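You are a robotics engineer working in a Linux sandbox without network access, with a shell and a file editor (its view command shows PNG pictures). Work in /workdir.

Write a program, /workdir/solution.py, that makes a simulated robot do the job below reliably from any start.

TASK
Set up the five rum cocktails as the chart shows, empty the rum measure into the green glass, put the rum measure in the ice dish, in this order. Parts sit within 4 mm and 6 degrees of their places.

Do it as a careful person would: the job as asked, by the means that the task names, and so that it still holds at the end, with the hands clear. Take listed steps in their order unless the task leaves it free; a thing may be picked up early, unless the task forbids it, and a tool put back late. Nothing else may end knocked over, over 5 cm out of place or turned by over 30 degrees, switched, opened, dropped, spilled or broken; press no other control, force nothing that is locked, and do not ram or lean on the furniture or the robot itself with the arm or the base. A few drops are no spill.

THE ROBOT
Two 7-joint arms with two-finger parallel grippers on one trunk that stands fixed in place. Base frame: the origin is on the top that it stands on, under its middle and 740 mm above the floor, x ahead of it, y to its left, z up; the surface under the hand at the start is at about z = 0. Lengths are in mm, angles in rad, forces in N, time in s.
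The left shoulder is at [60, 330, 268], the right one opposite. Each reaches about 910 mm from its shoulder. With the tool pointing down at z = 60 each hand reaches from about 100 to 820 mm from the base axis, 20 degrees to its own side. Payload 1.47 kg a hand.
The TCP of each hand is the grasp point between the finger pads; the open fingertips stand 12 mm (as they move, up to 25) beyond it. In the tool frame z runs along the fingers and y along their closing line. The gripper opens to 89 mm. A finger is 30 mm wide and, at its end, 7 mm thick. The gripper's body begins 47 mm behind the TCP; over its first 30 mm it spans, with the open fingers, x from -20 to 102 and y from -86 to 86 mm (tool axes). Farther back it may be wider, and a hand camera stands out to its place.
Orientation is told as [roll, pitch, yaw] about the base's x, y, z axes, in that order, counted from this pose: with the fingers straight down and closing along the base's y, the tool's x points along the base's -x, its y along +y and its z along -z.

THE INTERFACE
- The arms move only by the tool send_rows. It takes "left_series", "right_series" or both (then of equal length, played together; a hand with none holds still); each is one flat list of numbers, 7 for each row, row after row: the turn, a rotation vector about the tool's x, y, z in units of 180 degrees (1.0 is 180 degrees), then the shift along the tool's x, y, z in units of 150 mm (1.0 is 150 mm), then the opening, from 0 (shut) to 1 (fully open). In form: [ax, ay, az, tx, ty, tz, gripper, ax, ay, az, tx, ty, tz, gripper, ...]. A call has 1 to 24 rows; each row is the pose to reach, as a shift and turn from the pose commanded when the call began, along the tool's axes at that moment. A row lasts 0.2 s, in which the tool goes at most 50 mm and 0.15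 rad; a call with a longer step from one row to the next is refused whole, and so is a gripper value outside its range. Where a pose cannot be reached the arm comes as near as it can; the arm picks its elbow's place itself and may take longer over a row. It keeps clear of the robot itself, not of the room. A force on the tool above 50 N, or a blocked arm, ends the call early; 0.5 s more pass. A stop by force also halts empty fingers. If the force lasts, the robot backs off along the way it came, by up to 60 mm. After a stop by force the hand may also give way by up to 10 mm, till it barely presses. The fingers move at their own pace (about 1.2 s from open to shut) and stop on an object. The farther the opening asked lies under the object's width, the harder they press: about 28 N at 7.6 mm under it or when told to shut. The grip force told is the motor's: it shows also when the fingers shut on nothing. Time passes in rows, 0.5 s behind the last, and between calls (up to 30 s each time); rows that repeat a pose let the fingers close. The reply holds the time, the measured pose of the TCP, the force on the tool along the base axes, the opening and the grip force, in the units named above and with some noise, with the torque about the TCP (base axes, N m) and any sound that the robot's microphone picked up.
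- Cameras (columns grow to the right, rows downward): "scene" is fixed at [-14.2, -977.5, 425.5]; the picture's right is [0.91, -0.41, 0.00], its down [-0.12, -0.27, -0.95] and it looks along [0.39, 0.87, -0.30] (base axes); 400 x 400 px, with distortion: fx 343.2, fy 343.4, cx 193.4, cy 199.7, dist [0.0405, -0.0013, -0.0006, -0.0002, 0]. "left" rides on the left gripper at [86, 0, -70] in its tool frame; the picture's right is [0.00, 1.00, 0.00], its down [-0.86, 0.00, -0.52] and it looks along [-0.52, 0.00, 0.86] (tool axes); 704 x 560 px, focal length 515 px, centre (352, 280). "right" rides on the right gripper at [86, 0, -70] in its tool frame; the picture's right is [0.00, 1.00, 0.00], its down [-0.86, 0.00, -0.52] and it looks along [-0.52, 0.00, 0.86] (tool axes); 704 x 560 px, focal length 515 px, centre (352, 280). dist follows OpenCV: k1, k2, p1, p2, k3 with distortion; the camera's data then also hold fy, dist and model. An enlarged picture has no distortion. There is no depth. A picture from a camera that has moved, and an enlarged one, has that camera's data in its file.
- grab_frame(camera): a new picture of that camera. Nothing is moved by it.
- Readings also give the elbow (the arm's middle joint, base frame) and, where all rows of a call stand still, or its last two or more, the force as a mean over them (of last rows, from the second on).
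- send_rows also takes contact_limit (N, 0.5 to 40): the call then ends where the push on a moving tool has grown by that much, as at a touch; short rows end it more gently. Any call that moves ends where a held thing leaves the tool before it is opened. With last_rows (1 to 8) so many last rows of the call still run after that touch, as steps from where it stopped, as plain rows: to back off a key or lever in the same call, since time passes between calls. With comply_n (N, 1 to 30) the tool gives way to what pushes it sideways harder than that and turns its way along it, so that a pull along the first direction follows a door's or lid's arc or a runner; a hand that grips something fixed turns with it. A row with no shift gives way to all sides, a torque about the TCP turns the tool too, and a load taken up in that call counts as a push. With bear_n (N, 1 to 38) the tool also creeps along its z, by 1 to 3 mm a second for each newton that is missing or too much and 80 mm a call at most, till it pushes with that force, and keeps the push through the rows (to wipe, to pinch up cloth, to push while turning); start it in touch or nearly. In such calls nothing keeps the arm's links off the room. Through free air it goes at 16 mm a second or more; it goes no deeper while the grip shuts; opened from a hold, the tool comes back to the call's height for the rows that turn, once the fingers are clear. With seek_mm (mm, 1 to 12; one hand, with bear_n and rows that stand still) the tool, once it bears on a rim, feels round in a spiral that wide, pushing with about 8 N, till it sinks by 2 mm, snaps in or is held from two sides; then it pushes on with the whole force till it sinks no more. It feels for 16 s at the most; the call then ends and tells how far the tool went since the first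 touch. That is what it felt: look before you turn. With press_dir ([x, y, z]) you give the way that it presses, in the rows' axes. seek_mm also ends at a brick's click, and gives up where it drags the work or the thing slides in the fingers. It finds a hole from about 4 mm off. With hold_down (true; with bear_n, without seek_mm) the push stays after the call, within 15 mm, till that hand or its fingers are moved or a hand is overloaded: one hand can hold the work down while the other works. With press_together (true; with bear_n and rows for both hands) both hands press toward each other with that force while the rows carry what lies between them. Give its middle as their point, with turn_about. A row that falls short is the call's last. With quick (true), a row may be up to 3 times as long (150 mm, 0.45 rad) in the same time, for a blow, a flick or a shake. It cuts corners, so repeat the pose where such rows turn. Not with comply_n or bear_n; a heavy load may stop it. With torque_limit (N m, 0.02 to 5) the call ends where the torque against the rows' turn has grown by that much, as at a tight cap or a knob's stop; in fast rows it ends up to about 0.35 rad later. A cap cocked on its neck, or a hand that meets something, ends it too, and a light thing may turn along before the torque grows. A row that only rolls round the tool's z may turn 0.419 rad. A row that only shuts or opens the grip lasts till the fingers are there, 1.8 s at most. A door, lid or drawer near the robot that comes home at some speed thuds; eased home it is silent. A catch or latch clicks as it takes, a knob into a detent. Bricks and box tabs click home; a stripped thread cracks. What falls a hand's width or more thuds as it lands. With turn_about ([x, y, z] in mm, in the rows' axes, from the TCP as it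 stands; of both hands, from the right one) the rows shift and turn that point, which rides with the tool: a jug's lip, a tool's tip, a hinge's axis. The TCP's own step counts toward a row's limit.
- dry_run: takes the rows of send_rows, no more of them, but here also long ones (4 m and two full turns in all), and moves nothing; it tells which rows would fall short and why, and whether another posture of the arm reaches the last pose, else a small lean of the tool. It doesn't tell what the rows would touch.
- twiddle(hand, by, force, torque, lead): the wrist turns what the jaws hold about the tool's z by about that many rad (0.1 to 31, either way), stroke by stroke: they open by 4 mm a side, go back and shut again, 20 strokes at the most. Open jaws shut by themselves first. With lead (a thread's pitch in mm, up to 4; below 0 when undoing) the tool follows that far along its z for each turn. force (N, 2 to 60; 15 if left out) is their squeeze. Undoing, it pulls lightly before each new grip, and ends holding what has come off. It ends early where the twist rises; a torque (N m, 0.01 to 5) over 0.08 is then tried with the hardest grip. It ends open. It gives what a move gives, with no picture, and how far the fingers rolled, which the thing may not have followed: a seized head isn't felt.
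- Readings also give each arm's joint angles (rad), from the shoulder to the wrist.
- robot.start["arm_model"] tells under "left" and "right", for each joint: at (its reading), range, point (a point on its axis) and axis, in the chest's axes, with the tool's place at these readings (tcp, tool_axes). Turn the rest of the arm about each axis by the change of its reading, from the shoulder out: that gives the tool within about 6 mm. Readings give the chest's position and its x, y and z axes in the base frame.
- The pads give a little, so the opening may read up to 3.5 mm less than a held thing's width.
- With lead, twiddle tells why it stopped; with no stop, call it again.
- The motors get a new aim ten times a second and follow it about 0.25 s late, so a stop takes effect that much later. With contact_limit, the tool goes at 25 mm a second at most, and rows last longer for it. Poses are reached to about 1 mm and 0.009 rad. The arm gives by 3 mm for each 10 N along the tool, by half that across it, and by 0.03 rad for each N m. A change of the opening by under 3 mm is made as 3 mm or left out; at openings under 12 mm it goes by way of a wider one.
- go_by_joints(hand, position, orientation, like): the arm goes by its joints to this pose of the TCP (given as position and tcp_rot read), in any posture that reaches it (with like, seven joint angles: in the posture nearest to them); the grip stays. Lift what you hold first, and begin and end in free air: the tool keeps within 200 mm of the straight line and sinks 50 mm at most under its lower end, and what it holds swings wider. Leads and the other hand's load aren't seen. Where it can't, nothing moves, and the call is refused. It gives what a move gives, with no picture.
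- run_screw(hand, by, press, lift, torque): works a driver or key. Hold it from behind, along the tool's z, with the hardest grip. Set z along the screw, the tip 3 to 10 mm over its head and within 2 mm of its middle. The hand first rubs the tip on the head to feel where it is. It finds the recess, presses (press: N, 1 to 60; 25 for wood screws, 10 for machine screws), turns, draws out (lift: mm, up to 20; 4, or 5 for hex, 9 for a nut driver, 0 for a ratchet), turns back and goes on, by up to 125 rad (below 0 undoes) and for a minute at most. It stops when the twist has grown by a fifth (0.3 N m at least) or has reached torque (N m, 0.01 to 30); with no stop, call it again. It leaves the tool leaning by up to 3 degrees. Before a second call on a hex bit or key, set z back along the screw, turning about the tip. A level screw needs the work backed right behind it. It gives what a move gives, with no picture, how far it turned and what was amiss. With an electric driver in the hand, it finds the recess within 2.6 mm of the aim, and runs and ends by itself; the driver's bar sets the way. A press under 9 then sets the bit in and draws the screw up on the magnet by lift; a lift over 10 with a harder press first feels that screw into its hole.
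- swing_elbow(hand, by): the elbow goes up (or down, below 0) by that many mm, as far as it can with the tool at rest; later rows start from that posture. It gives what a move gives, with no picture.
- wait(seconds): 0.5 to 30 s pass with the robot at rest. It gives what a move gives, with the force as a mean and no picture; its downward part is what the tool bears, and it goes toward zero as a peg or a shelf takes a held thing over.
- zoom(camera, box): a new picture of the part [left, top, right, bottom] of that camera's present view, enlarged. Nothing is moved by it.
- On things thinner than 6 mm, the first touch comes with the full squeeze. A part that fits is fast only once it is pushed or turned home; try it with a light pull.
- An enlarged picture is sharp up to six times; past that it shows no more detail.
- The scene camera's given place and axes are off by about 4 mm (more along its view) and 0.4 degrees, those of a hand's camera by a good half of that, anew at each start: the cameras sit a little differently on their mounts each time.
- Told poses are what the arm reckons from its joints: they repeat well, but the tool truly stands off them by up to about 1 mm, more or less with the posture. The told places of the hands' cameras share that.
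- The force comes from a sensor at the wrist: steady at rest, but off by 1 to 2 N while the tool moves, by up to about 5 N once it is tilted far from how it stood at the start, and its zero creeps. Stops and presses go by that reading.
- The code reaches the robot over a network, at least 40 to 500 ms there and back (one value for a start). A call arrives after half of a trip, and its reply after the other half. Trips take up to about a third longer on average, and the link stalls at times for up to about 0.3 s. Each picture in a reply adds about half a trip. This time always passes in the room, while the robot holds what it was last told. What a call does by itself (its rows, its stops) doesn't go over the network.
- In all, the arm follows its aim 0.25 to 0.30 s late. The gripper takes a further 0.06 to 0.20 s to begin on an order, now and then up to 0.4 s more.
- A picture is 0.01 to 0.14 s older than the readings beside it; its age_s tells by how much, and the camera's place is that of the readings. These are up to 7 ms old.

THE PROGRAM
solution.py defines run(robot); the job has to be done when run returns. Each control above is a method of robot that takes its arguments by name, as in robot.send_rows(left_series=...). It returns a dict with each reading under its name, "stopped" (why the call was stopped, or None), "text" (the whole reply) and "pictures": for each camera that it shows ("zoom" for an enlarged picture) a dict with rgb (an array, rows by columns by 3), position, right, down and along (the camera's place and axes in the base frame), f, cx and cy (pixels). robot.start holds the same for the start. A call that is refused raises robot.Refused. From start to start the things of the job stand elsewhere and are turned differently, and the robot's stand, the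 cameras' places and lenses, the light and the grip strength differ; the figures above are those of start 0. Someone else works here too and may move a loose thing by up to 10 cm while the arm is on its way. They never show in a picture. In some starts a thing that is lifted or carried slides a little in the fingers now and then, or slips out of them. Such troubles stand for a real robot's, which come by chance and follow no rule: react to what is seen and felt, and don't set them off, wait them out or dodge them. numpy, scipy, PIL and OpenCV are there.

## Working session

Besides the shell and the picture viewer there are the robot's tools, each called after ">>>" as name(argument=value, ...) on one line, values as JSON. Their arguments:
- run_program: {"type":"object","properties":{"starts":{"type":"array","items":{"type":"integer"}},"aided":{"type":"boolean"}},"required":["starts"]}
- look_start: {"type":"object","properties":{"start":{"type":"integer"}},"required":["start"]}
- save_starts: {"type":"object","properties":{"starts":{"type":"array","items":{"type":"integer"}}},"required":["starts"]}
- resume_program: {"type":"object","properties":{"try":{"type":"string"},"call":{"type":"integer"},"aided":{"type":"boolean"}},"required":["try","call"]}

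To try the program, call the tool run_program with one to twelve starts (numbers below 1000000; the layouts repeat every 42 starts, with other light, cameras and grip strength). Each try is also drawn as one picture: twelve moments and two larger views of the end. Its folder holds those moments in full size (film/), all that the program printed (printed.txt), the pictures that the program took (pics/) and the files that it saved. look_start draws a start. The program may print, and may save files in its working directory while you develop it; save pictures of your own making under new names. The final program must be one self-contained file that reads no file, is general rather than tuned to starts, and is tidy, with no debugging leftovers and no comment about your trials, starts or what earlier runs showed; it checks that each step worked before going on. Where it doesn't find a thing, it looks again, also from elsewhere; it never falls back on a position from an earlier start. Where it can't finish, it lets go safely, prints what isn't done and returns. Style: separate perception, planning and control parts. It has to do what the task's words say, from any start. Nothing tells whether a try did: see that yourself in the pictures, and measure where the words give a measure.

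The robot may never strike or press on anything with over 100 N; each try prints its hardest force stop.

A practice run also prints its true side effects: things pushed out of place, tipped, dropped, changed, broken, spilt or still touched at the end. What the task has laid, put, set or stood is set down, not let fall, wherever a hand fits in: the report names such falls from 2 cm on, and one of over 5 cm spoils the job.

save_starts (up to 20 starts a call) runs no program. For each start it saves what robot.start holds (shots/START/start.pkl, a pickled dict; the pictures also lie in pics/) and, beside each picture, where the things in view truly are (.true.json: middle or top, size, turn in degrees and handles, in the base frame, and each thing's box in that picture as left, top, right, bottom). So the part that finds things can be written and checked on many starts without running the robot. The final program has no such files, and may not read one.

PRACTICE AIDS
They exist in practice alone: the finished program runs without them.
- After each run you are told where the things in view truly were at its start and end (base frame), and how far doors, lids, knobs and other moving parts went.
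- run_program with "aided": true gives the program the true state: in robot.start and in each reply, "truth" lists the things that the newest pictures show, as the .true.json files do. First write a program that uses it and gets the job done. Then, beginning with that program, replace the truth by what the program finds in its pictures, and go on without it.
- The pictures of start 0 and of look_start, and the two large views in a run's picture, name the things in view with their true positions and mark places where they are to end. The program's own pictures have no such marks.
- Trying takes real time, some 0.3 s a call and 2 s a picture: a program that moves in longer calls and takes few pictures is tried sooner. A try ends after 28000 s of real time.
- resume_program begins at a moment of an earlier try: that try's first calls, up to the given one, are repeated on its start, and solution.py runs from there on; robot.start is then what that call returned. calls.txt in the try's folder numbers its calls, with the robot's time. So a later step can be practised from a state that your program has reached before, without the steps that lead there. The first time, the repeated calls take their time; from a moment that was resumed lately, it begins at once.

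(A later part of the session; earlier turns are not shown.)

View /tmp/o.png

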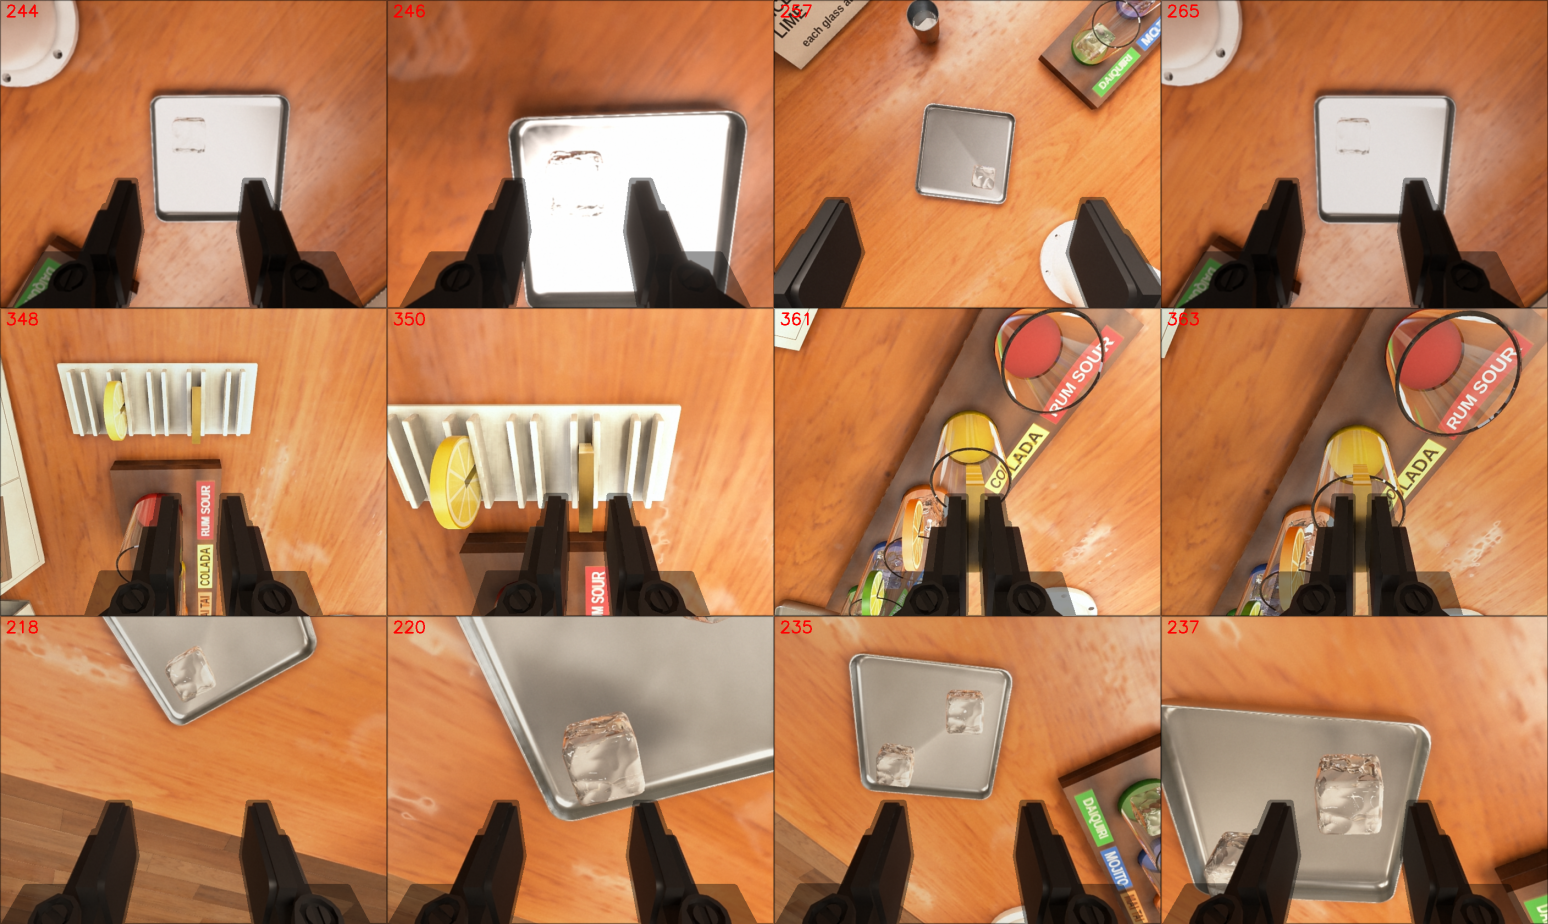

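```bash
cd /workdir && wc -l src/*.py && cat src/1_facts.py src/2a_core.py
```

```text
  222 src/1_facts.py
  184 src/2a_core.py
  373 src/2b_find.py
  352 src/3_planning.py
  292 src/4_control.py
  305 src/5_job.py
   61 src/9_dev.py
 1789 total
"""Five rum cocktails: glasses onto the tasting board, ice, fruit, then the rum.

The file has five parts: facts and geometry, perception, planning, control, and the job.
Lengths are in mm, angles in rad and forces in N; places are in the robot's base frame.
"""
from dataclasses import dataclass, field, replace
from functools import cached_property
from itertools import islice, product

import cv2
import numpy as np
from scipy import optimize
from scipy.spatial.transform import Rotation

# ======================================================================================
# Facts and geometry
# ======================================================================================

# The chart, in the order of the names on the board: glass, fruit, and the turn of the ice
# block against the board as the top view draws it (None: no ice).
CHART = (
    ("green", "lime", np.radians(0)),
    ("blue", "lime", np.radians(25)),
    ("orange", "orange", np.radians(50)),
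    ("yellow", "pineapple", None),
    ("red", "lemon", None),
)
COLOURS = tuple(row[0] for row in CHART)
STANDING = ("board", "dish", "rack", "measure", *(f"{colour} glass" for colour in COLOURS))
ICE_BLOCKS = sum(row[2] is not None for row in CHART)
FRUIT_BEARING = np.radians(30)  # where on the rim the top view draws the fruit

BOARD_HALF, BOARD_TOP = (240.0, 56.0), 22.0
WELL_PITCH, WELL_OFFSET, WELL_RADIUS, WELL_FLOOR = 92.0, 12.0, 26.8, 13.0
LABEL_OFFSET, LABEL_HALF = -40.0, (42.0, 9.6)
GLASS_HEIGHT, GLASS_RADIUS, RIM_RADIUS = 82.0, 29.0, 27.9
FOOT_RADIUS, GLASS_FLOOR = 25.5, 14.5
ICE_SIDE = 31.0
DISH_HALF, DISH_TOP, DISH_FLOOR = 67.5, 14.0, 4.0
MEASURE_HEIGHT, MEASURE_RADIUS, MEASURE_FOOT_RADIUS = 56.0, 21.5, 17.0
RACK_HALF, RACK_TOP, RACK_FLOOR, RACK_PITCH = (34.0, 88.0), 17.0, 5.0, 34.0
FRUIT_THICKNESS, SLIT_WIDTH = 7.0, 4.4
FRUIT_SIZES = {  # width, height and depth of the slit
    "lime": (44.0, 43.0, 24.5),
    "lemon": (50.0, 49.0, 27.5),
    "orange": (56.0, 55.0, 30.5),
    "pineapple": (50.0, 44.0, 24.0),
}
HOLDERS = {"ice": "dish", **dict.fromkeys(FRUIT_SIZES, "rack")}

COUNTER = np.array([310.0, 0.0, 0.0]), (300.0, 860.0)  # middle and span of where things may be

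FULL_OPENING, FINGER_WIDTH = 88.9, 30.0
CAMERA_PLACE = np.array([85.7, 0.2, -70.6])  # in the tool's axes
CAMERA_SLANT = 0.544  # between the camera's view and the fingers
TOOL_DOWN = np.diag([-1.0, 1.0, -1.0])
UP = np.array([0.0, 0.0, 1.0])


class Trouble(Exception):
    """A step did not work out."""


def wrap(angle, period=2 * np.pi):
    return (angle + period / 2) % period - period / 2


def bearing(angle):
    """The level unit vector (or vectors) at this angle."""
    return np.stack([np.cos(angle), np.sin(angle), np.zeros_like(angle, float)], -1)


def upright(yaw):
    """The axes (columns) of something that stands upright."""
    return np.stack([bearing(yaw), bearing(yaw + np.pi / 2), UP], 1)


def yaw_of(axes):
    return float(np.arctan2(axes[1, 0], axes[0, 0]))


def level_distance(a, b):
    return float(np.hypot(a[0] - b[0], a[1] - b[1]))


def at_height(point, z):
    return np.array([point[0], point[1], z], float)


def tip_reach(opening):
    """How far the fingertips stand beyond the TCP; they swing on parallel links."""
    return float(np.sqrt(55.0**2 - (opening / 2 - 9.0) ** 2) - 30.0)


@dataclass(frozen=True)
class Pose:
    """A pose of the TCP. The camera looks toward `heading`; a positive `tilt` raises the camera
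    over the fingers; `roll` takes the closing line out of level."""

    place: np.ndarray
    heading: float
    tilt: float = 0.0
    roll: float = 0.0

    @staticmethod
    def of(place, axes):
        return Pose(place, *Rotation.from_matrix(axes @ TOOL_DOWN).as_euler("ZYX"))

    @cached_property
    def axes(self):
        return Rotation.from_euler("ZYX", self.angles).as_matrix() @ TOOL_DOWN

    @property
    def angles(self):
        return np.array([self.heading, self.tilt, self.roll])

    def shifted(self, by):
        return replace(self, place=self.place + by)

    def raised_to(self, z):
        return replace(self, place=at_height(self.place, z))

    def bringing(self, tool_point, target):
        """This pose, shifted so that a point given in the tool's axes is at the target."""
        return replace(self, place=target - self.axes @ tool_point)


def aimed(heading, tilt=0.0):
    return Pose(np.zeros(3), heading, tilt)


@dataclass(eq=False)
class Thing:
    """Something that stands upright: the middle of its underside, and its turn."""

    kind: str
    foot: np.ndarray
    yaw: float = 0.0
    colour: str = None  # of a glass
    served: bool = False  # it is on the board, or in or on a glass there

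    @property
    def name(self):
        return f"{self.colour} glass" if self.colour else self.kind

    def point(self, x, y, z=0.0):
        return self.foot + upright(self.yaw) @ (x, y, z)

    @property
    def outline(self):
        """Half length, half width and corner radius as seen from above, and the top's height."""
        if self.kind in FRUIT_SIZES:
            width, height, _ = FRUIT_SIZES[self.kind]
            shape = width / 2, FRUIT_THICKNESS / 2, 0, height
        else:
            shape = {"board": (*BOARD_HALF, 0, BOARD_TOP), "rack": (*RACK_HALF, 0, RACK_TOP),
                     "dish": (DISH_HALF, DISH_HALF, 0, DISH_TOP),
                     "ice": (ICE_SIDE / 2, ICE_SIDE / 2, 0, ICE_SIDE),
                     "measure": (0, 0, MEASURE_RADIUS, MEASURE_HEIGHT),
                     "glass": (0, 0, GLASS_RADIUS, GLASS_HEIGHT)}[self.kind]
        return *shape[:3], self.foot[2] + shape[3]

    def gap_to(self, point):
        """How far a point is from the thing as seen from above; 0 over it."""
        half_x, half_y, radius, _ = self.outline
        beyond = np.abs((point - self.foot) @ upright(self.yaw))[:2] - (half_x, half_y)
        return max(float(np.linalg.norm(np.maximum(beyond, 0))) - radius, 0.0)


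class World:
    """What is known about the things on the counter."""

    def __init__(self):
        self.things = []
        self.last_seen = {}  # things that have gone missing, by name

    def get(self, name):
        return next((thing for thing in self.things if thing.name == name), None)

    def loose(self, name):
        """The things of this name that have not been served yet."""
        return [thing for thing in self.things if thing.name == name and not thing.served]

    def lacks(self, names):
        """Those of the names of which no thing is at hand."""
        return [name for name in names
                if not (self.loose(name) if name in HOLDERS else self.get(name))]

    def well(self, colour):
        along = (COLOURS.index(colour) - 2) * WELL_PITCH
        return self.get("board").point(along, WELL_OFFSET, WELL_FLOOR)

    def holder(self, thing):
        """The dish or the rack, for ice or fruit that has not been served yet."""
        return None if thing.served else self.get(HOLDERS.get(thing.kind))

    def load_of(self, thing):
        """What lies in the dish or the rack, or has been served on the board."""
        if thing.kind == "board":
            return [other for other in self.things if other.served]
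        return [other for other in self.things if self.holder(other) is thing]

    def move(self, thing, found):
        """A thing has been seen better, or elsewhere; its load goes along with it."""
        for moved in [*self.load_of(thing), thing]:
            moved.foot = found.point(*(moved.foot - thing.foot) @ upright(thing.yaw))
            moved.yaw += found.yaw - thing.yaw

    def forget(self, thing):
        """A thing is not where it was thought to be. A holder and its load go together."""
        holder = self.holder(thing) or thing
        for gone in [holder, *self.load_of(holder), thing]:
            if gone in self.things and (gone is thing or not gone.served):
                self.things.remove(gone)
                self.last_seen[gone.name] = gone
        self.last_seen[thing.name] = thing

    def add(self, thing):
        was = self.last_seen.pop(thing.name, None)
        if was and thing.kind == "board":
            self.move(was, thing)
        self.things.append(thing)


# ======================================================================================
# Perception
# ======================================================================================


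def ring(radius, z, x=0.0, y=0.0, corners=48):
    return radius * bearing(np.arange(corners) * 2 * np.pi / corners) + [x, y, z]


def plate(half, z, x=0.0, y=0.0, rounding=0.0):
    """The corners of a level rectangle."""
    round_ = ring(rounding, z, x, y, 32)
    angles = (np.arange(32) + 0.5) * np.pi / 16
    return round_ + np.sign(bearing(angles)) * [half[0] - rounding, half[1] - rounding, 0]


def box(xs, ys, zs):
    return np.array([(x, y, z) for x in xs for y in ys for z in zs], float)


@dataclass
class Camera:
    """A hand's camera: its place and its axes (rows: right, down, along) in the tool's axes."""

    place: np.ndarray
    axes: np.ndarray
    focal: float
    middle: np.ndarray

    @staticmethod
    def as_told(picture, tcp, tool):
        axes = np.array([picture[name] for name in ("right", "down", "along")])
        return Camera(tool.T @ (picture["position"] - tcp), axes @ tool, picture["f"],
                      np.array([picture["cx"], picture["cy"]]) - 0.5)


class View:
    """A picture of a hand's camera, and where it was taken from."""

    def __init__(self, rgb, camera, tcp, tool):
        self.camera, self.tcp, self.tool = camera, tcp, tool
        self.eye, self.axes = tcp + tool @ camera.place, camera.axes @ tool.T
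        self.rgb = cv2.GaussianBlur(np.asarray(rgb, np.float32), (0, 0), 0.6)
        self.clear = np.pad(np.ones(np.subtract(self.rgb.shape[:2], 4), np.float32), 2)

    def project(self, points):
        """The pixels of points; those behind the camera come to lie far outside the picture."""
        seen = (points - self.eye) @ self.axes.T
        rays = seen[..., :2] / np.maximum(seen[..., 2:], 1.0)
        return np.clip(self.camera.middle + self.camera.focal * rays, -1e4, 1e4)

    def hide(self, points, margin=4):
        """Leave out what a convex solid covers."""
        hull = cv2.convexHull(self.project(points).round().astype(np.int32))
        cv2.fillConvexPoly(self.clear, hull, 0)
        cv2.polylines(self.clear, [hull], True, 0, 2 * margin)

    def hide_fingers(self, opening):
        tip, half = tip_reach(opening), opening / 2
        for side in (-1, 1):
            for reach_x, thickness, backs in ((15, 8, (1, 30)), (15, 9, (17, 45)),
                                              (14, 22, (38, 60))):
                part = box((-reach_x, reach_x), (side * half, side * (half + thickness)),
                           tip - np.array(backs))
                self.hide(self.tcp + part @ self.tool.T)

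    def sample(self, image, pixels):
        grid = pixels.reshape(len(pixels), -1, 2).astype(np.float32)
        values = cv2.remap(image, grid, None, cv2.INTER_LINEAR)
        return values.reshape(pixels.shape[:-1] + image.shape[2:])

    def pixel_size(self, point):
        return max(float((point - self.eye) @ self.axes[2]), 40.0) / self.camera.focal

    def outline(self, solids, step=6.0):
        """Points along the silhouettes of convex solids, about `step` pixels apart.

        A solid is its corners and its shade: 1 if it is lighter than what surrounds it, -1 if
        darker, else 0. Returns the points, the silhouette's direction there, and the shades.
        """
        points, directions, shades = [], [], []
        for corners, shade in solids:
            pixels = self.project(corners)
            order = [0, 1]
            if len(corners) > 2:
                order = cv2.convexHull(pixels.astype(np.float32), returnPoints=False)[:, 0]
                order = [*order, order[0]]
            legs = np.linalg.norm(np.diff(pixels[order], axis=0), axis=1)
            run = np.concatenate([[0], np.cumsum(legs + 1e-6)])
            count = int(np.clip(run[-1] / step, 4, 300))
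            at = (np.arange(count) + 0.5) * run[-1] / count
            leg = np.searchsorted(run, at) - 1
            direction = np.diff(corners[order], axis=0)[leg]
            share = (at - run[leg]) / np.diff(run)[leg]
            points.append(corners[order][leg] + share[:, None] * direction)
            directions.append(direction / (np.linalg.norm(direction, axis=1, keepdims=True) + 1e-9))
            shades.append(np.full(count, shade))
        return np.vstack(points), np.vstack(directions), np.concatenate(shades)

    def edges_near(self, pixels, inward, shades, reach):
        """For each pixel, the offset of the clearest edge within reach, and its clearness."""
        offsets = np.arange(-reach - 1.5, reach + 1.75, 0.5)
        across = pixels[:, None] + offsets[:, None] * inward[:, None]
        along = (inward @ [[0, 1], [-1, 0]])[:, None]
        lines = [self.sample(self.rgb, across + shift * along) for shift in (-1.5, 0, 1.5)]
        profile = np.mean(lines, 0)
        change = profile[:, 4:] - profile[:, :-4]
        strength = np.linalg.norm(change, axis=2)
        strength *= change.sum(2) * shades[:, None] >= 0
        before, here, after = strength[:, :-2], strength[:, 1:-1], strength[:, 2:]
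        aslant = np.linalg.norm(lines[2] - lines[0], axis=2)[:, 3:-3]
        clearness = here**2 / (here**2 + 14.0**2 + aslant**2) * (here >= before) * (here > after)
        sharpness = np.maximum(2 * here - before - after, 1e-6)
        offsets = offsets[3:-3] + 0.25 * (after - before) / sharpness
        best = np.argmax(clearness * np.sqrt(here) * np.exp(-0.5 * (offsets / reach) ** 2), 1)
        rows = np.arange(len(best))
        return np.clip(offsets[rows, best], -reach, reach), clearness[rows, best]


@dataclass
class Fit:
    """Where a model lies in a view, and how well the picture bears it out."""

    origin: np.ndarray
    axes: np.ndarray
    support: float = 0.0  # the share of the visible outline that lies on an edge
    visible: float = 0.0  # the share of the outline that is in sight


def align(view, solids, origin, axes, leeway, reaches=(5, 3, 2, 1.5)):
    """Move a model onto the picture's edges. `leeway` tells how far it may be off at the
    outset, along and about its own axes; `reaches` are the search widths in pixels."""
    leeway = np.array([*leeway, 0.4])  # the last unknown: blur makes dark things look thinner
    state, fit = np.zeros(7), Fit(origin, axes)
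    for reach in reaches:
        placed = [(fit.origin + corners @ fit.axes.T, shade) for corners, shade in solids]
        points, directions, shades = view.outline(placed)
        seen = view.sample(view.clear, view.project(points)) > 0.99
        if seen.sum() < 8:
            return Fit(origin, axes)
        points, directions, shades = points[seen], directions[seen], shades[seen]
        pixels = view.project(points)
        inward = (view.project(points + 0.1 * directions) - pixels) @ [[0, 1], [-1, 0]]
        inward /= np.linalg.norm(inward, axis=1, keepdims=True) + 1e-9
        offsets, clearness = view.edges_near(pixels, inward, shades, reach)
        motions = [*axes.T, *(np.cross(axis, points - fit.origin) for axis in axes.T)]
        slopes = [((view.project(points + 1e-3 * motion) - pixels) * inward).sum(1) * 1e3
                  for motion in motions]
        slopes = np.stack([*slopes, shades], 1) * leeway
        wanted = offsets + slopes[:, :6] @ state[:6]
        for width in np.geomspace(reach, max(reach / 3, 0.7), 5):
            misfit = wanted - slopes @ state
            weights = clearness / (1 + (misfit / width) ** 2) ** 2
            state = np.linalg.solve(slopes.T * weights @ slopes + 2 * np.eye(7),
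                                    slopes.T @ (weights * wanted))
        motion = (state * leeway)[:6]
        support = np.mean(clearness * np.exp(-0.5 * ((wanted - slopes @ state) / 0.8) ** 2))
        fit = Fit(origin + axes @ motion[:3], axes @ Rotation.from_rotvec(motion[3:]).as_matrix(),
                  float(support), float(seen.mean()))
    return fit


FINGER_EDGES = np.array([  # the silhouette of a wide open finger, in the tool's axes
    [(15.0, 53.15, -24.0), (15.0, 53.05, -8.0)], [(15.0, 52.15, -4.0), (15.0, 52.15, 9.0)],
    [(15.0, 51.0, 10.5), (15.0, 47.5, 10.5)], [(11.0, 44.45, 10.55), (-10.0, 44.45, 10.5)],
    [(-14.1, 44.45, 6.0), (-14.1, 44.45, -15.0)],
])


def calibrated(camera, pictures):
    """Correct a camera's told place by where it sees the wide open fingers. In the mean of
    pictures from several places only the fingers are sharp."""
    view = View(np.mean(pictures, 0), camera, np.zeros(3), np.eye(3))
    edges = [(edge, -1) for edge in (*FINGER_EDGES * [1, -1, 1], *FINGER_EDGES[:, ::-1])]
    leeway = (3, 3, 3, 0.004, 0.004, 0.004)
    fits = [align(view, edges, start, np.eye(3), leeway, (16, 8, 4, 2))
            for start in box((-4, 0, 4), (-2.5, 2.5), (0,))]
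    fit = align(view, edges, max(fits, key=lambda fit: fit.support).origin, np.eye(3), leeway)
    if fit.support < 0.4:
        return None
    return replace(camera, place=fit.axes.T @ (camera.place - fit.origin),
                   axes=camera.axes @ fit.axes)
```

```bash
cd /workdir && cat src/2b_find.py
```

```text
def slab(profile):
    """The corners of a slice of fruit with this profile (x, z)."""
    return np.array([(x, side * FRUIT_THICKNESS / 2, z) for x, z in profile for side in (-1, 1)])


def wheel(kind):
    width, height, _ = FRUIT_SIZES[kind]
    return slab(ring(width / 2, 0, 0, height - width / 2)[:, :2])


def ice_block():
    shrunk = box(*[(-ICE_SIDE / 2 + 3, ICE_SIDE / 2 - 3)] * 2, (3, ICE_SIDE - 3))
    ball = box(*[(-1, -0.4, 0.4, 1)] * 3)
    return (shrunk[:, None] + 3 * ball / np.linalg.norm(ball, axis=1)[:, None]).reshape(-1, 3)


WEDGE = [(-11.5, 0), (11.5, 0), *((x, 44 - x**2 / 86) for x in np.linspace(-24.5, 24.5, 13))]
WELLS = WELL_PITCH * np.arange(-2, 3)  # along the board
SLOTS = box((0,), RACK_PITCH * np.arange(-2, 3), (RACK_FLOOR,))
MODELS = {  # solids with their shades, and the height at which most of their edges lie
    "glass": ([(ring(GLASS_RADIUS, GLASS_HEIGHT), -1),
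               (ring(2 * RIM_RADIUS - GLASS_RADIUS, GLASS_HEIGHT), 1)], GLASS_HEIGHT),
    "measure": ([(ring(MEASURE_RADIUS, MEASURE_HEIGHT), 0),
                 (ring(MEASURE_RADIUS - 1.2, MEASURE_HEIGHT), 0)], MEASURE_HEIGHT),
    "board": ([(plate(BOARD_HALF, BOARD_TOP), 0)]
              + [(plate(LABEL_HALF, BOARD_TOP, x, LABEL_OFFSET), 0) for x in WELLS]
              + [(ring(WELL_RADIUS, BOARD_TOP, x, WELL_OFFSET), -1) for x in WELLS],
              BOARD_TOP),
    "dish": ([(plate((DISH_HALF, DISH_HALF), DISH_TOP - 0.7, rounding=12), 0)], DISH_TOP),
    "rack": ([(plate(RACK_HALF, RACK_FLOOR), 1)], RACK_FLOOR),
    "ice": ([(ice_block(), 0)], ICE_SIDE / 2),
    "pineapple": ([(slab(WEDGE), 0)], 25.0),
    **{kind: ([(wheel(kind), 0)], 25.0) for kind in ("lime", "lemon", "orange")},
}
FLOORS = {  # the edges that show when one looks into a vessel
    "glass": [(ring(24.2, 11.7), 0), (ring(25.9, 15.0), 0)],
    "measure": [(ring(MEASURE_FOOT_RADIUS - 1, 2.5), 0)],
}
SYMMETRY = {"board": 2 * np.pi, "rack": np.pi, "dish": np.pi / 2, "ice": np.pi / 2}
# How well the pictures have to bear a model out.
FOUND_FROM_AFAR = {"glass": 0.42, "measure": 0.44, "board": 0.68, "dish": 0.6, "rack": 0.48}
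FOUND_CLOSE_UP = {"glass": 0.33, "measure": 0.33, "board": 0.5, "dish": 0.4, "rack": 0.3,
                  "ice": 0.15, **dict.fromkeys(FRUIT_SIZES, 0.4)}
QUARTER_TURNS = np.radians(np.arange(-42, 45, 6))
GLASS_HUES = {"green": (92, 16), "blue": (235, 30), "orange": (23, 4.5), "yellow": (46, 8),
              "red": (6, 6)}  # middle and spread, in degrees
RIND_COLOURS = {"lime": (150, 190, 75), "lemon": (240, 228, 125), "orange": (245, 185, 115),
                "pineapple": (205, 160, 80), None: (190, 178, 155)}


def top_view(view, middle, size, cell):
    """The picture laid onto the level plane through `middle`, and where it is clear."""
    x, y = (cell * np.arange(-count, count + 1, dtype=np.float32) for count in size)
    pixels = view.project(middle + np.stack(np.broadcast_arrays(x[:, None], y, np.float32(0)), -1))
    return view.sample(view.rgb, pixels), (view.sample(view.clear, pixels) > 0.99)


def edge_field(views, middle, size, cell):
    """The edges in a level plane as the views agree on them: the cosine and sine of twice their
    direction, weighted by their clearness, and how much of each cell is in sight."""
    total = np.zeros((2 * size[0] + 1, 2 * size[1] + 1, 3), np.float32)
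    for view in views:
        colours, clear = top_view(view, middle, size, cell)
        along_x = cv2.Sobel(colours, -1, 0, 1, scale=0.25)
        along_y = cv2.Sobel(colours, -1, 1, 0, scale=0.25)
        xx, yy, xy = (cv2.GaussianBlur((a * b).sum(2), (0, 0), 0.8)
                      for a, b in ((along_x, along_x), (along_y, along_y), (along_x, along_y)))
        scale = 1 / (xx + yy + 14.0**2)
        clear = cv2.erode(clear.astype(np.float32), np.ones((3, 3)))
        total += np.dstack([(yy - xx) * scale * clear, -2 * xy * scale * clear, clear])
    return total / np.maximum(total[..., 2:], 1)


def peaks(scores, count, apart):
    """The indices of the best peaks of scores (turns, x, y), `apart` cells from each other."""
    best, found = scores.max(0), []
    for _ in range(count):
        x, y = np.unravel_index(best.argmax(), best.shape)
        if best[x, y] <= 0:
            break
        found.append((scores[:, x, y].argmax(), x, y))
        cv2.circle(best, (int(y), int(x)), int(apart), 0, -1)
    return found


def search(views, guess, span, turns=(0.0,), count=1):
    """The places within `span` (along x and y) of a guess, at these turns from it, where its
    outline best matches the edges."""
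    solids, height = MODELS[guess.kind]
    middle, eye = guess.foot + height * UP, views[0].eye
    cell = max(0.5, min(view.pixel_size(middle) for view in views))
    merged = 3 if guess.kind in ("board", "dish", "rack") else 1
    outlines = []
    for turn in turns:
        axes = upright(guess.yaw + turn)
        points, directions, _ = views[0].outline(
            [(guess.foot + corners @ axes.T, shade) for corners, shade in solids], 2.0 * merged)
        rays = np.stack([points, points + 0.1 * directions]) - eye
        ends = (eye - middle + rays * (middle[2] - eye[2]) / rays[..., 2:])[..., :2]
        outlines.append((ends[0] / (cell * merged), 2 * np.arctan2(*(ends[1] - ends[0]).T[::-1])))
    reach = int(max(np.abs(cells).max() for cells, _ in outlines)) + 2
    half = np.ceil(np.broadcast_to(span, 2) / (cell * merged)).astype(int)
    edges = edge_field(views, middle, (half + reach) * merged, cell)
    edges = cv2.split(cv2.blur(edges, (merged, merged))[::merged, ::merged])
    scores = []
    for cells, angles in outlines:
        sums = []
        for layer, weights in zip(edges, (np.cos(angles), np.sin(angles), 1.0)):
            kernel = np.zeros((2 * reach + 1, 2 * reach + 1), np.float32)
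            np.add.at(kernel, tuple(cells.round().astype(int).T + reach), weights)
            sums.append(cv2.filter2D(layer, -1, kernel)[reach:-reach, reach:-reach])
        scores.append((sums[0] + sums[1]) / (sums[2] + 0.3 * len(cells)))
    return [(replace(guess, yaw=guess.yaw + turns[turn],
                     foot=guess.foot + [*(np.array([x, y]) - half) * cell * merged, 0]),
             scores[turn][x, y])
            for turn, x, y in peaks(np.array(scores), count, 12 / (cell * merged))]


def fit_thing(view, thing, reaches=(5, 3, 2, 1.5)):
    turning = 0.1 if thing.kind in SYMMETRY else 0.0
    return align(view, MODELS[thing.kind][0], thing.foot, upright(thing.yaw),
                 (3, 3, 1, 0, 0, turning), reaches)


def refined(views, thing):
    """A thing fitted in each view that shows it, and how well these views bear it out."""
    fits = [fit_thing(view, thing) for view in views]
    visible, support = np.array([(fit.visible, fit.support) for fit in fits]).T
    weights = (visible * support) ** 4 + 1e-12
    foot = np.average([fit.origin for fit in fits], 0, weights)
    turn = np.average([wrap(yaw_of(fit.axes) - thing.yaw) for fit in fits], 0, weights)
    merit = np.average(support, 0, visible**2 + 1e-9) * min(visible.max() / 0.5, 1)
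    return replace(thing, foot=at_height(foot, thing.foot[2]), yaw=thing.yaw + turn), merit


def colours_at(views, points):
    """The colours of the points in every view that shows them."""
    seen = [view.sample(view.rgb, pixels)[view.sample(view.clear, pixels) > 0.99]
            for view in views for pixels in [view.project(points)]]
    return np.vstack([*seen, np.zeros((1, 3), np.float32)])


def hues_at(views, points):
    """Their hues, in degrees, and their saturations."""
    return cv2.cvtColor(colours_at(views, points)[None] / 255, cv2.COLOR_RGB2HSV)[0].T[:2]


def colour_votes(view, glass):
    """How many spots of a glass's floor show each of the five colours. Spots that glare washes
    out have no vote, and those seen through the wall, which adds the counter's hue, a small one."""
    spots = glass.foot + np.vstack([ring(r, GLASS_FLOOR, corners=r) for r in (7, 14, 19)])
    at_rim = spots + (view.eye - spots) * (GLASS_HEIGHT - GLASS_FLOOR) / (view.eye - spots)[:, 2:]
    direct = np.linalg.norm((at_rim - glass.foot)[:, :2], axis=1) < RIM_RADIUS - 3
    middle, spread = np.array([GLASS_HUES[name] for name in COLOURS]).T[..., None]
    votes = np.zeros(len(COLOURS))
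    for chosen, weight in ((direct, 1.0), (~direct, 0.15)):
        if chosen.any():
            hue, saturation = hues_at([view], spots[chosen])
            likeness = np.exp(-0.5 * (wrap(hue - middle, 360) / spread) ** 2)
            votes += weight * (likeness / (likeness.sum(0) + 0.05)) @ (saturation > 0.2)
    return votes


def paleness(views, thing):
    """The share of a thing's top that is grey or white, unlike the wooden counter."""
    half_x, half_y, radius, top = thing.outline
    grid = box(*(np.linspace(-0.7, 0.7, 7) * (half + radius) for half in (half_x, half_y)), (0,))
    points = at_height(thing.foot, top) + grid @ upright(thing.yaw).T
    return float(np.mean(hues_at(views, points)[1] < 0.33))


def sparkle(views, middle, span):
    """How much fine texture there is in a level plane, in 1 mm cells about `middle`. Ice has
    much of it. Steep views count most, and places that glare washes out hardly at all."""
    total, weight = 0.0, 0.02
    for view in views:
        colours, clear = top_view(view, middle, (span, span), 1.0)
        detail = ((colours - cv2.medianBlur(colours.astype(np.uint8), 9)) ** 2).sum(2)
        lit = cv2.blur((colours.min(2) < 240).astype(np.float32), (15, 15))
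        steepness = (view.eye - middle)[2] / np.linalg.norm(view.eye - middle)
        trust = clear * (lit + 0.05) * steepness**6
        total, weight = total + trust * detail / (detail + 8.0**2), weight + trust
    return total / weight


def sparkle_of(views, block):
    return float(sparkle(views, block.foot + ICE_SIDE / 2 * UP, 13).mean())


def candidates(views, kind, count, middle, span):
    """What looks like things of a kind, with how much it does, best first."""
    turns = np.arange(0, SYMMETRY.get(kind, 0.01), np.radians(2 if kind == "board" else 4))
    found = []
    for guess, _ in search(views, Thing(kind, middle), span, turns, count):
        thing, merit = refined(views, guess)
        if kind in ("dish", "rack", "measure"):
            merit *= min(0.3 + paleness(views, thing), 1)
        found.append((thing, merit))
    return sorted(found, key=lambda pair: -pair[1])


def find_ice(views, middle, yaw, reach, count):
    """Ice blocks that lie within a square about `middle`, the clearest first."""
    span = int(1.42 * reach)
    offsets = box(*[np.arange(-span, span + 1)] * 2, (0,)).reshape(2 * span + 1, -1, 3)
    inside = np.abs(offsets @ upright(yaw)).max(2) <= reach
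    scores = sparkle(views, middle + ICE_SIDE / 2 * UP, span)
    scores = cv2.blur((scores - np.median(scores[inside])) * inside, (31, 31))
    print("  ice peaks", [round(float(scores[x, y]), 2) for _, x, y in peaks(scores[None] + 1, 4, 34)])  #dev
    nearest = min(views, key=lambda view: level_distance(view.eye, middle))
    blocks = []
    for _, x, y in peaks(scores[None] - 0.09, count, 1.1 * ICE_SIDE):
        guess = Thing("ice", middle + offsets[x, y], yaw)
        blocks += [block for block, _ in search([nearest], guess, 4, QUARTER_TURNS)] or [guess]
    return blocks


def fruit_shapes(views, rack):
    """For each kind of fruit, how well its outline fits what stands in each of the slots."""
    racks = [(view, fit_thing(view, rack)) for view in views]
    racks = [(view, fit) for view, fit in racks if fit.visible >= 0.5 and fit.support >= 0.4]
    shapes = {kind: np.zeros(len(SLOTS)) for kind in FRUIT_SIZES}
    for (view, base), kind in product(racks, FRUIT_SIZES):
        fits = [align(view, MODELS[kind][0], base.origin + base.axes @ slot, base.axes,
                      (0.5, 0.5, 0.3, 0, 0, 0), (2, 1.5)) for slot in SLOTS]
        shapes[kind] += [fit.support * fit.visible / len(racks) for fit in fits]
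    return {**shapes, None: np.full(len(SLOTS), 0.3 * bool(racks))}


def find_fruit(views, rack, kinds):
    """Fruit of these kinds in the rack's slots, told apart by outline and colour."""
    rind = np.array([(x, y, 44 - x**2 / 45) for x in np.linspace(-13, 13, 9) for y in (-1, 0, 1)])
    colours = np.array([
        np.median(colours_at(views, rack.foot + (slot + rind) @ upright(rack.yaw).T), 0)
        for slot in SLOTS])
    kinds = [*kinds, *[None] * (len(SLOTS) - len(kinds))]
    unlike = colours[:, None] - [RIND_COLOURS[kind] for kind in kinds]
    unlike = np.linalg.norm(unlike - 0.4 * unlike.mean(2, keepdims=True), axis=2)
    shapes = fruit_shapes(views, rack)
    costs = unlike / 60 - np.array([shapes[kind] for kind in kinds]).T / 0.08
    return [Thing(kinds[column], rack.point(*SLOTS[row]), rack.yaw)
            for row, column in zip(*optimize.linear_sum_assignment(costs))
            if kinds[column] and np.ptp(colours[row]) > 35]


def new_things(world, views, kind, count, area):
    """Things of a kind within an area that stand clear of all that is known, best first."""
    known = [thing for thing in world.things if not (thing.served and kind == "board")]
    found = []
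    for thing, merit in candidates(views, kind, count, *area):
        gap = min((other.gap_to(thing.foot) for other in known + found), default=np.inf)
        print("cand", kind, thing.foot[:2], round(merit, 2), gap > 18) if merit > 0.3 else 0  #dev
        if merit >= FOUND_FROM_AFAR[kind] and gap > 18:
            found.append(thing)
    return found


def add_unmoved(world, views):
    """Add the missing things that are still about where they were last seen."""
    for was in list(world.last_seen.values()):
        if was.name in STANDING:
            for thing, merit in candidates(views, was.kind, 1, was.foot, 25.0):
                print("unmoved", was.name, thing.foot - was.foot, round(merit, 2))  #dev
                if merit >= FOUND_FROM_AFAR[was.kind]:
                    world.add(replace(was, foot=thing.foot, yaw=thing.yaw))


def add_glasses(world, views, area):
    """Glasses are told apart by their colours; one that shows none may be the only one left."""
    colours = [colour for colour in COLOURS if not world.get(f"{colour} glass")]
    glasses = colours and new_things(world, views, "glass", 14, area)[:len(COLOURS)]
    if not glasses:
        return
    all_votes = np.array([sum(colour_votes(view, glass) for view in views) for glass in glasses])
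    votes = all_votes[:, [COLOURS.index(colour) for colour in colours]]
    print("colours", colours, votes.round().astype(int).tolist())  #dev
    rows, columns = optimize.linear_sum_assignment(np.sqrt(votes), maximize=True)
    sure = votes[rows, columns] >= 3
    one_left = len(glasses) == len(colours) == sure.sum() + 1
    for row, column, shown in zip(rows, columns, sure):
        if shown or (one_left and all_votes[row].sum() < 10):
            world.add(replace(glasses[row], colour=colours[column]))


def add_ingredients(world, views):
    """Add the ice in the dish and the fruit in the rack that is still to be served."""
    wanted = ["ice"] * ICE_BLOCKS + [kind for _, kind, _ in CHART]
    for thing in world.things:
        if thing.served and thing.kind in wanted:
            wanted.remove(thing.kind)
    dish, rack, found = world.get("dish"), world.get("rack"), []
    if dish and not world.load_of(dish):
        found += find_ice(views, dish.point(0, 0, DISH_FLOOR), dish.yaw, 54, wanted.count("ice"))
    if rack and not world.load_of(rack):
        found += find_fruit(views, rack, [kind for kind in wanted if kind != "ice"])
    for thing in found:
        world.add(thing)


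def complete(world, views, area):
    """Add to the world what it lacks and the views show within an area (middle, span)."""
    add_unmoved(world, views)
    for kind in ("board", "dish", "rack"):
        if not world.get(kind):
            for thing in new_things(world, views, kind, 4, area)[:1]:
                world.add(thing)
    add_glasses(world, views, area)
    if not world.get("measure"):
        for measure in new_things(world, views, "measure", 14, area)[:1]:
            world.add(measure)
    add_ingredients(world, views)


def body_of(thing):
    """The corners of a convex solid that covers a thing, in its own axes."""
    vessels = {"glass": (GLASS_RADIUS, GLASS_HEIGHT, FOOT_RADIUS),
               "measure": (MEASURE_RADIUS, MEASURE_HEIGHT, MEASURE_FOOT_RADIUS)}
    if thing.kind not in vessels:
        return MODELS[thing.kind][0][0][0]
    radius, height, foot_radius = vessels[thing.kind]
    return np.vstack([ring(radius + 1, height), ring(foot_radius + 1, 0)])


def in_sight(view, thing):
    """Whether a view would show enough of a thing's outline to locate it."""
    axes = upright(thing.yaw)
    solids = [(thing.foot + corners @ axes.T, 0) for corners, _ in MODELS[thing.kind][0]]
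    share = np.mean(view.sample(view.clear, view.project(view.outline(solids)[0])) > 0.99)
    return share >= (0.08 if thing.kind == "board" else 0.3)


def locate(view, thing):
    """The thing as a close view shows it, or None if it is not about where it should be."""
    if thing.kind in FRUIT_SIZES:  # a wide search would slide along a slice seen edge on
        fits = [fit_thing(view, replace(thing, foot=thing.point(*shift)))
                for shift in box((0, -2, 2), (0, -1.5, 1.5), (0,))]
    elif thing.kind in ("board", "dish", "rack"):
        fits = [fit_thing(view, thing, (*wide, 5, 3, 2, 1.5)) for wide in ((), (8,), (12, 8))]
    else:
        turns = np.radians(np.arange(-12, 13, 3)) if thing.kind == "ice" else (0.0,)
        guesses = [guess for guess, _ in search([view], thing, 10, turns)]
        fits = [fit_thing(view, guess) for guess in guesses or [thing]]
    fit = max(fits, key=lambda fit: fit.support)
    found = replace(thing, foot=at_height(fit.origin, thing.foot[2]), yaw=yaw_of(fit.axes))
    merit = sparkle_of([view], found) if thing.kind == "ice" else fit.support
    print("  loc", thing.name, fit.origin - thing.foot, round(np.degrees(wrap(found.yaw - thing.yaw)), 1), f"s{fit.support:.2f} m{merit:.2f} v{fit.visible:.2f}")  #dev
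    return found if merit >= FOUND_CLOSE_UP[thing.kind] else None


def held_fit(view, kind, foot, axes):
    """Fit a glass or the measure that is held, given how it sat before (in the tool's axes).
    It can only have slid between the pads and turned about their closing line."""
    rim = MODELS[kind][1] * UP
    solids = [(corners - rim, shade) for corners, shade in MODELS[kind][0] + FLOORS[kind]]
    fits = []
    for slide, turn in product(box((0, -3, 3), (0,), (0, -4, 4, -8, 8)), (0, -0.1, 0.1)):
        turned = view.tool @ axes @ Rotation.from_rotvec([0, turn, 0]).as_matrix()
        origin = view.tcp + view.tool @ (foot + axes @ (rim + slide))
        fits.append(align(view, solids, origin, turned, (2, 0.7, 2, 0.02, 0.06, 0), (8, 4, 2)))
    fit = max(fits, key=lambda fit: fit.support + 0.05 * (fit is fits[0]))
    return replace(fit, origin=fit.origin - fit.axes @ rim)


def has_rum(view, fit):
    """Whether the edge of a liquid shows on the wall of the measure that this fit has found."""
    edges = [ring(np.interp(z, (0, MEASURE_HEIGHT), (MEASURE_FOOT_RADIUS, MEASURE_RADIUS)) - 1.2, z)
             for z in range(14, 46, 4)]
    fits = [align(view, [(edge, 0)], fit.origin, fit.axes, (1, 1, 1, 0, 0, 0), (3, 2))
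            for edge in edges]
    print("  rum", round(max(fit.support for fit in fits), 2))  #dev
    return max(fit.support for fit in fits) > 0.25
```

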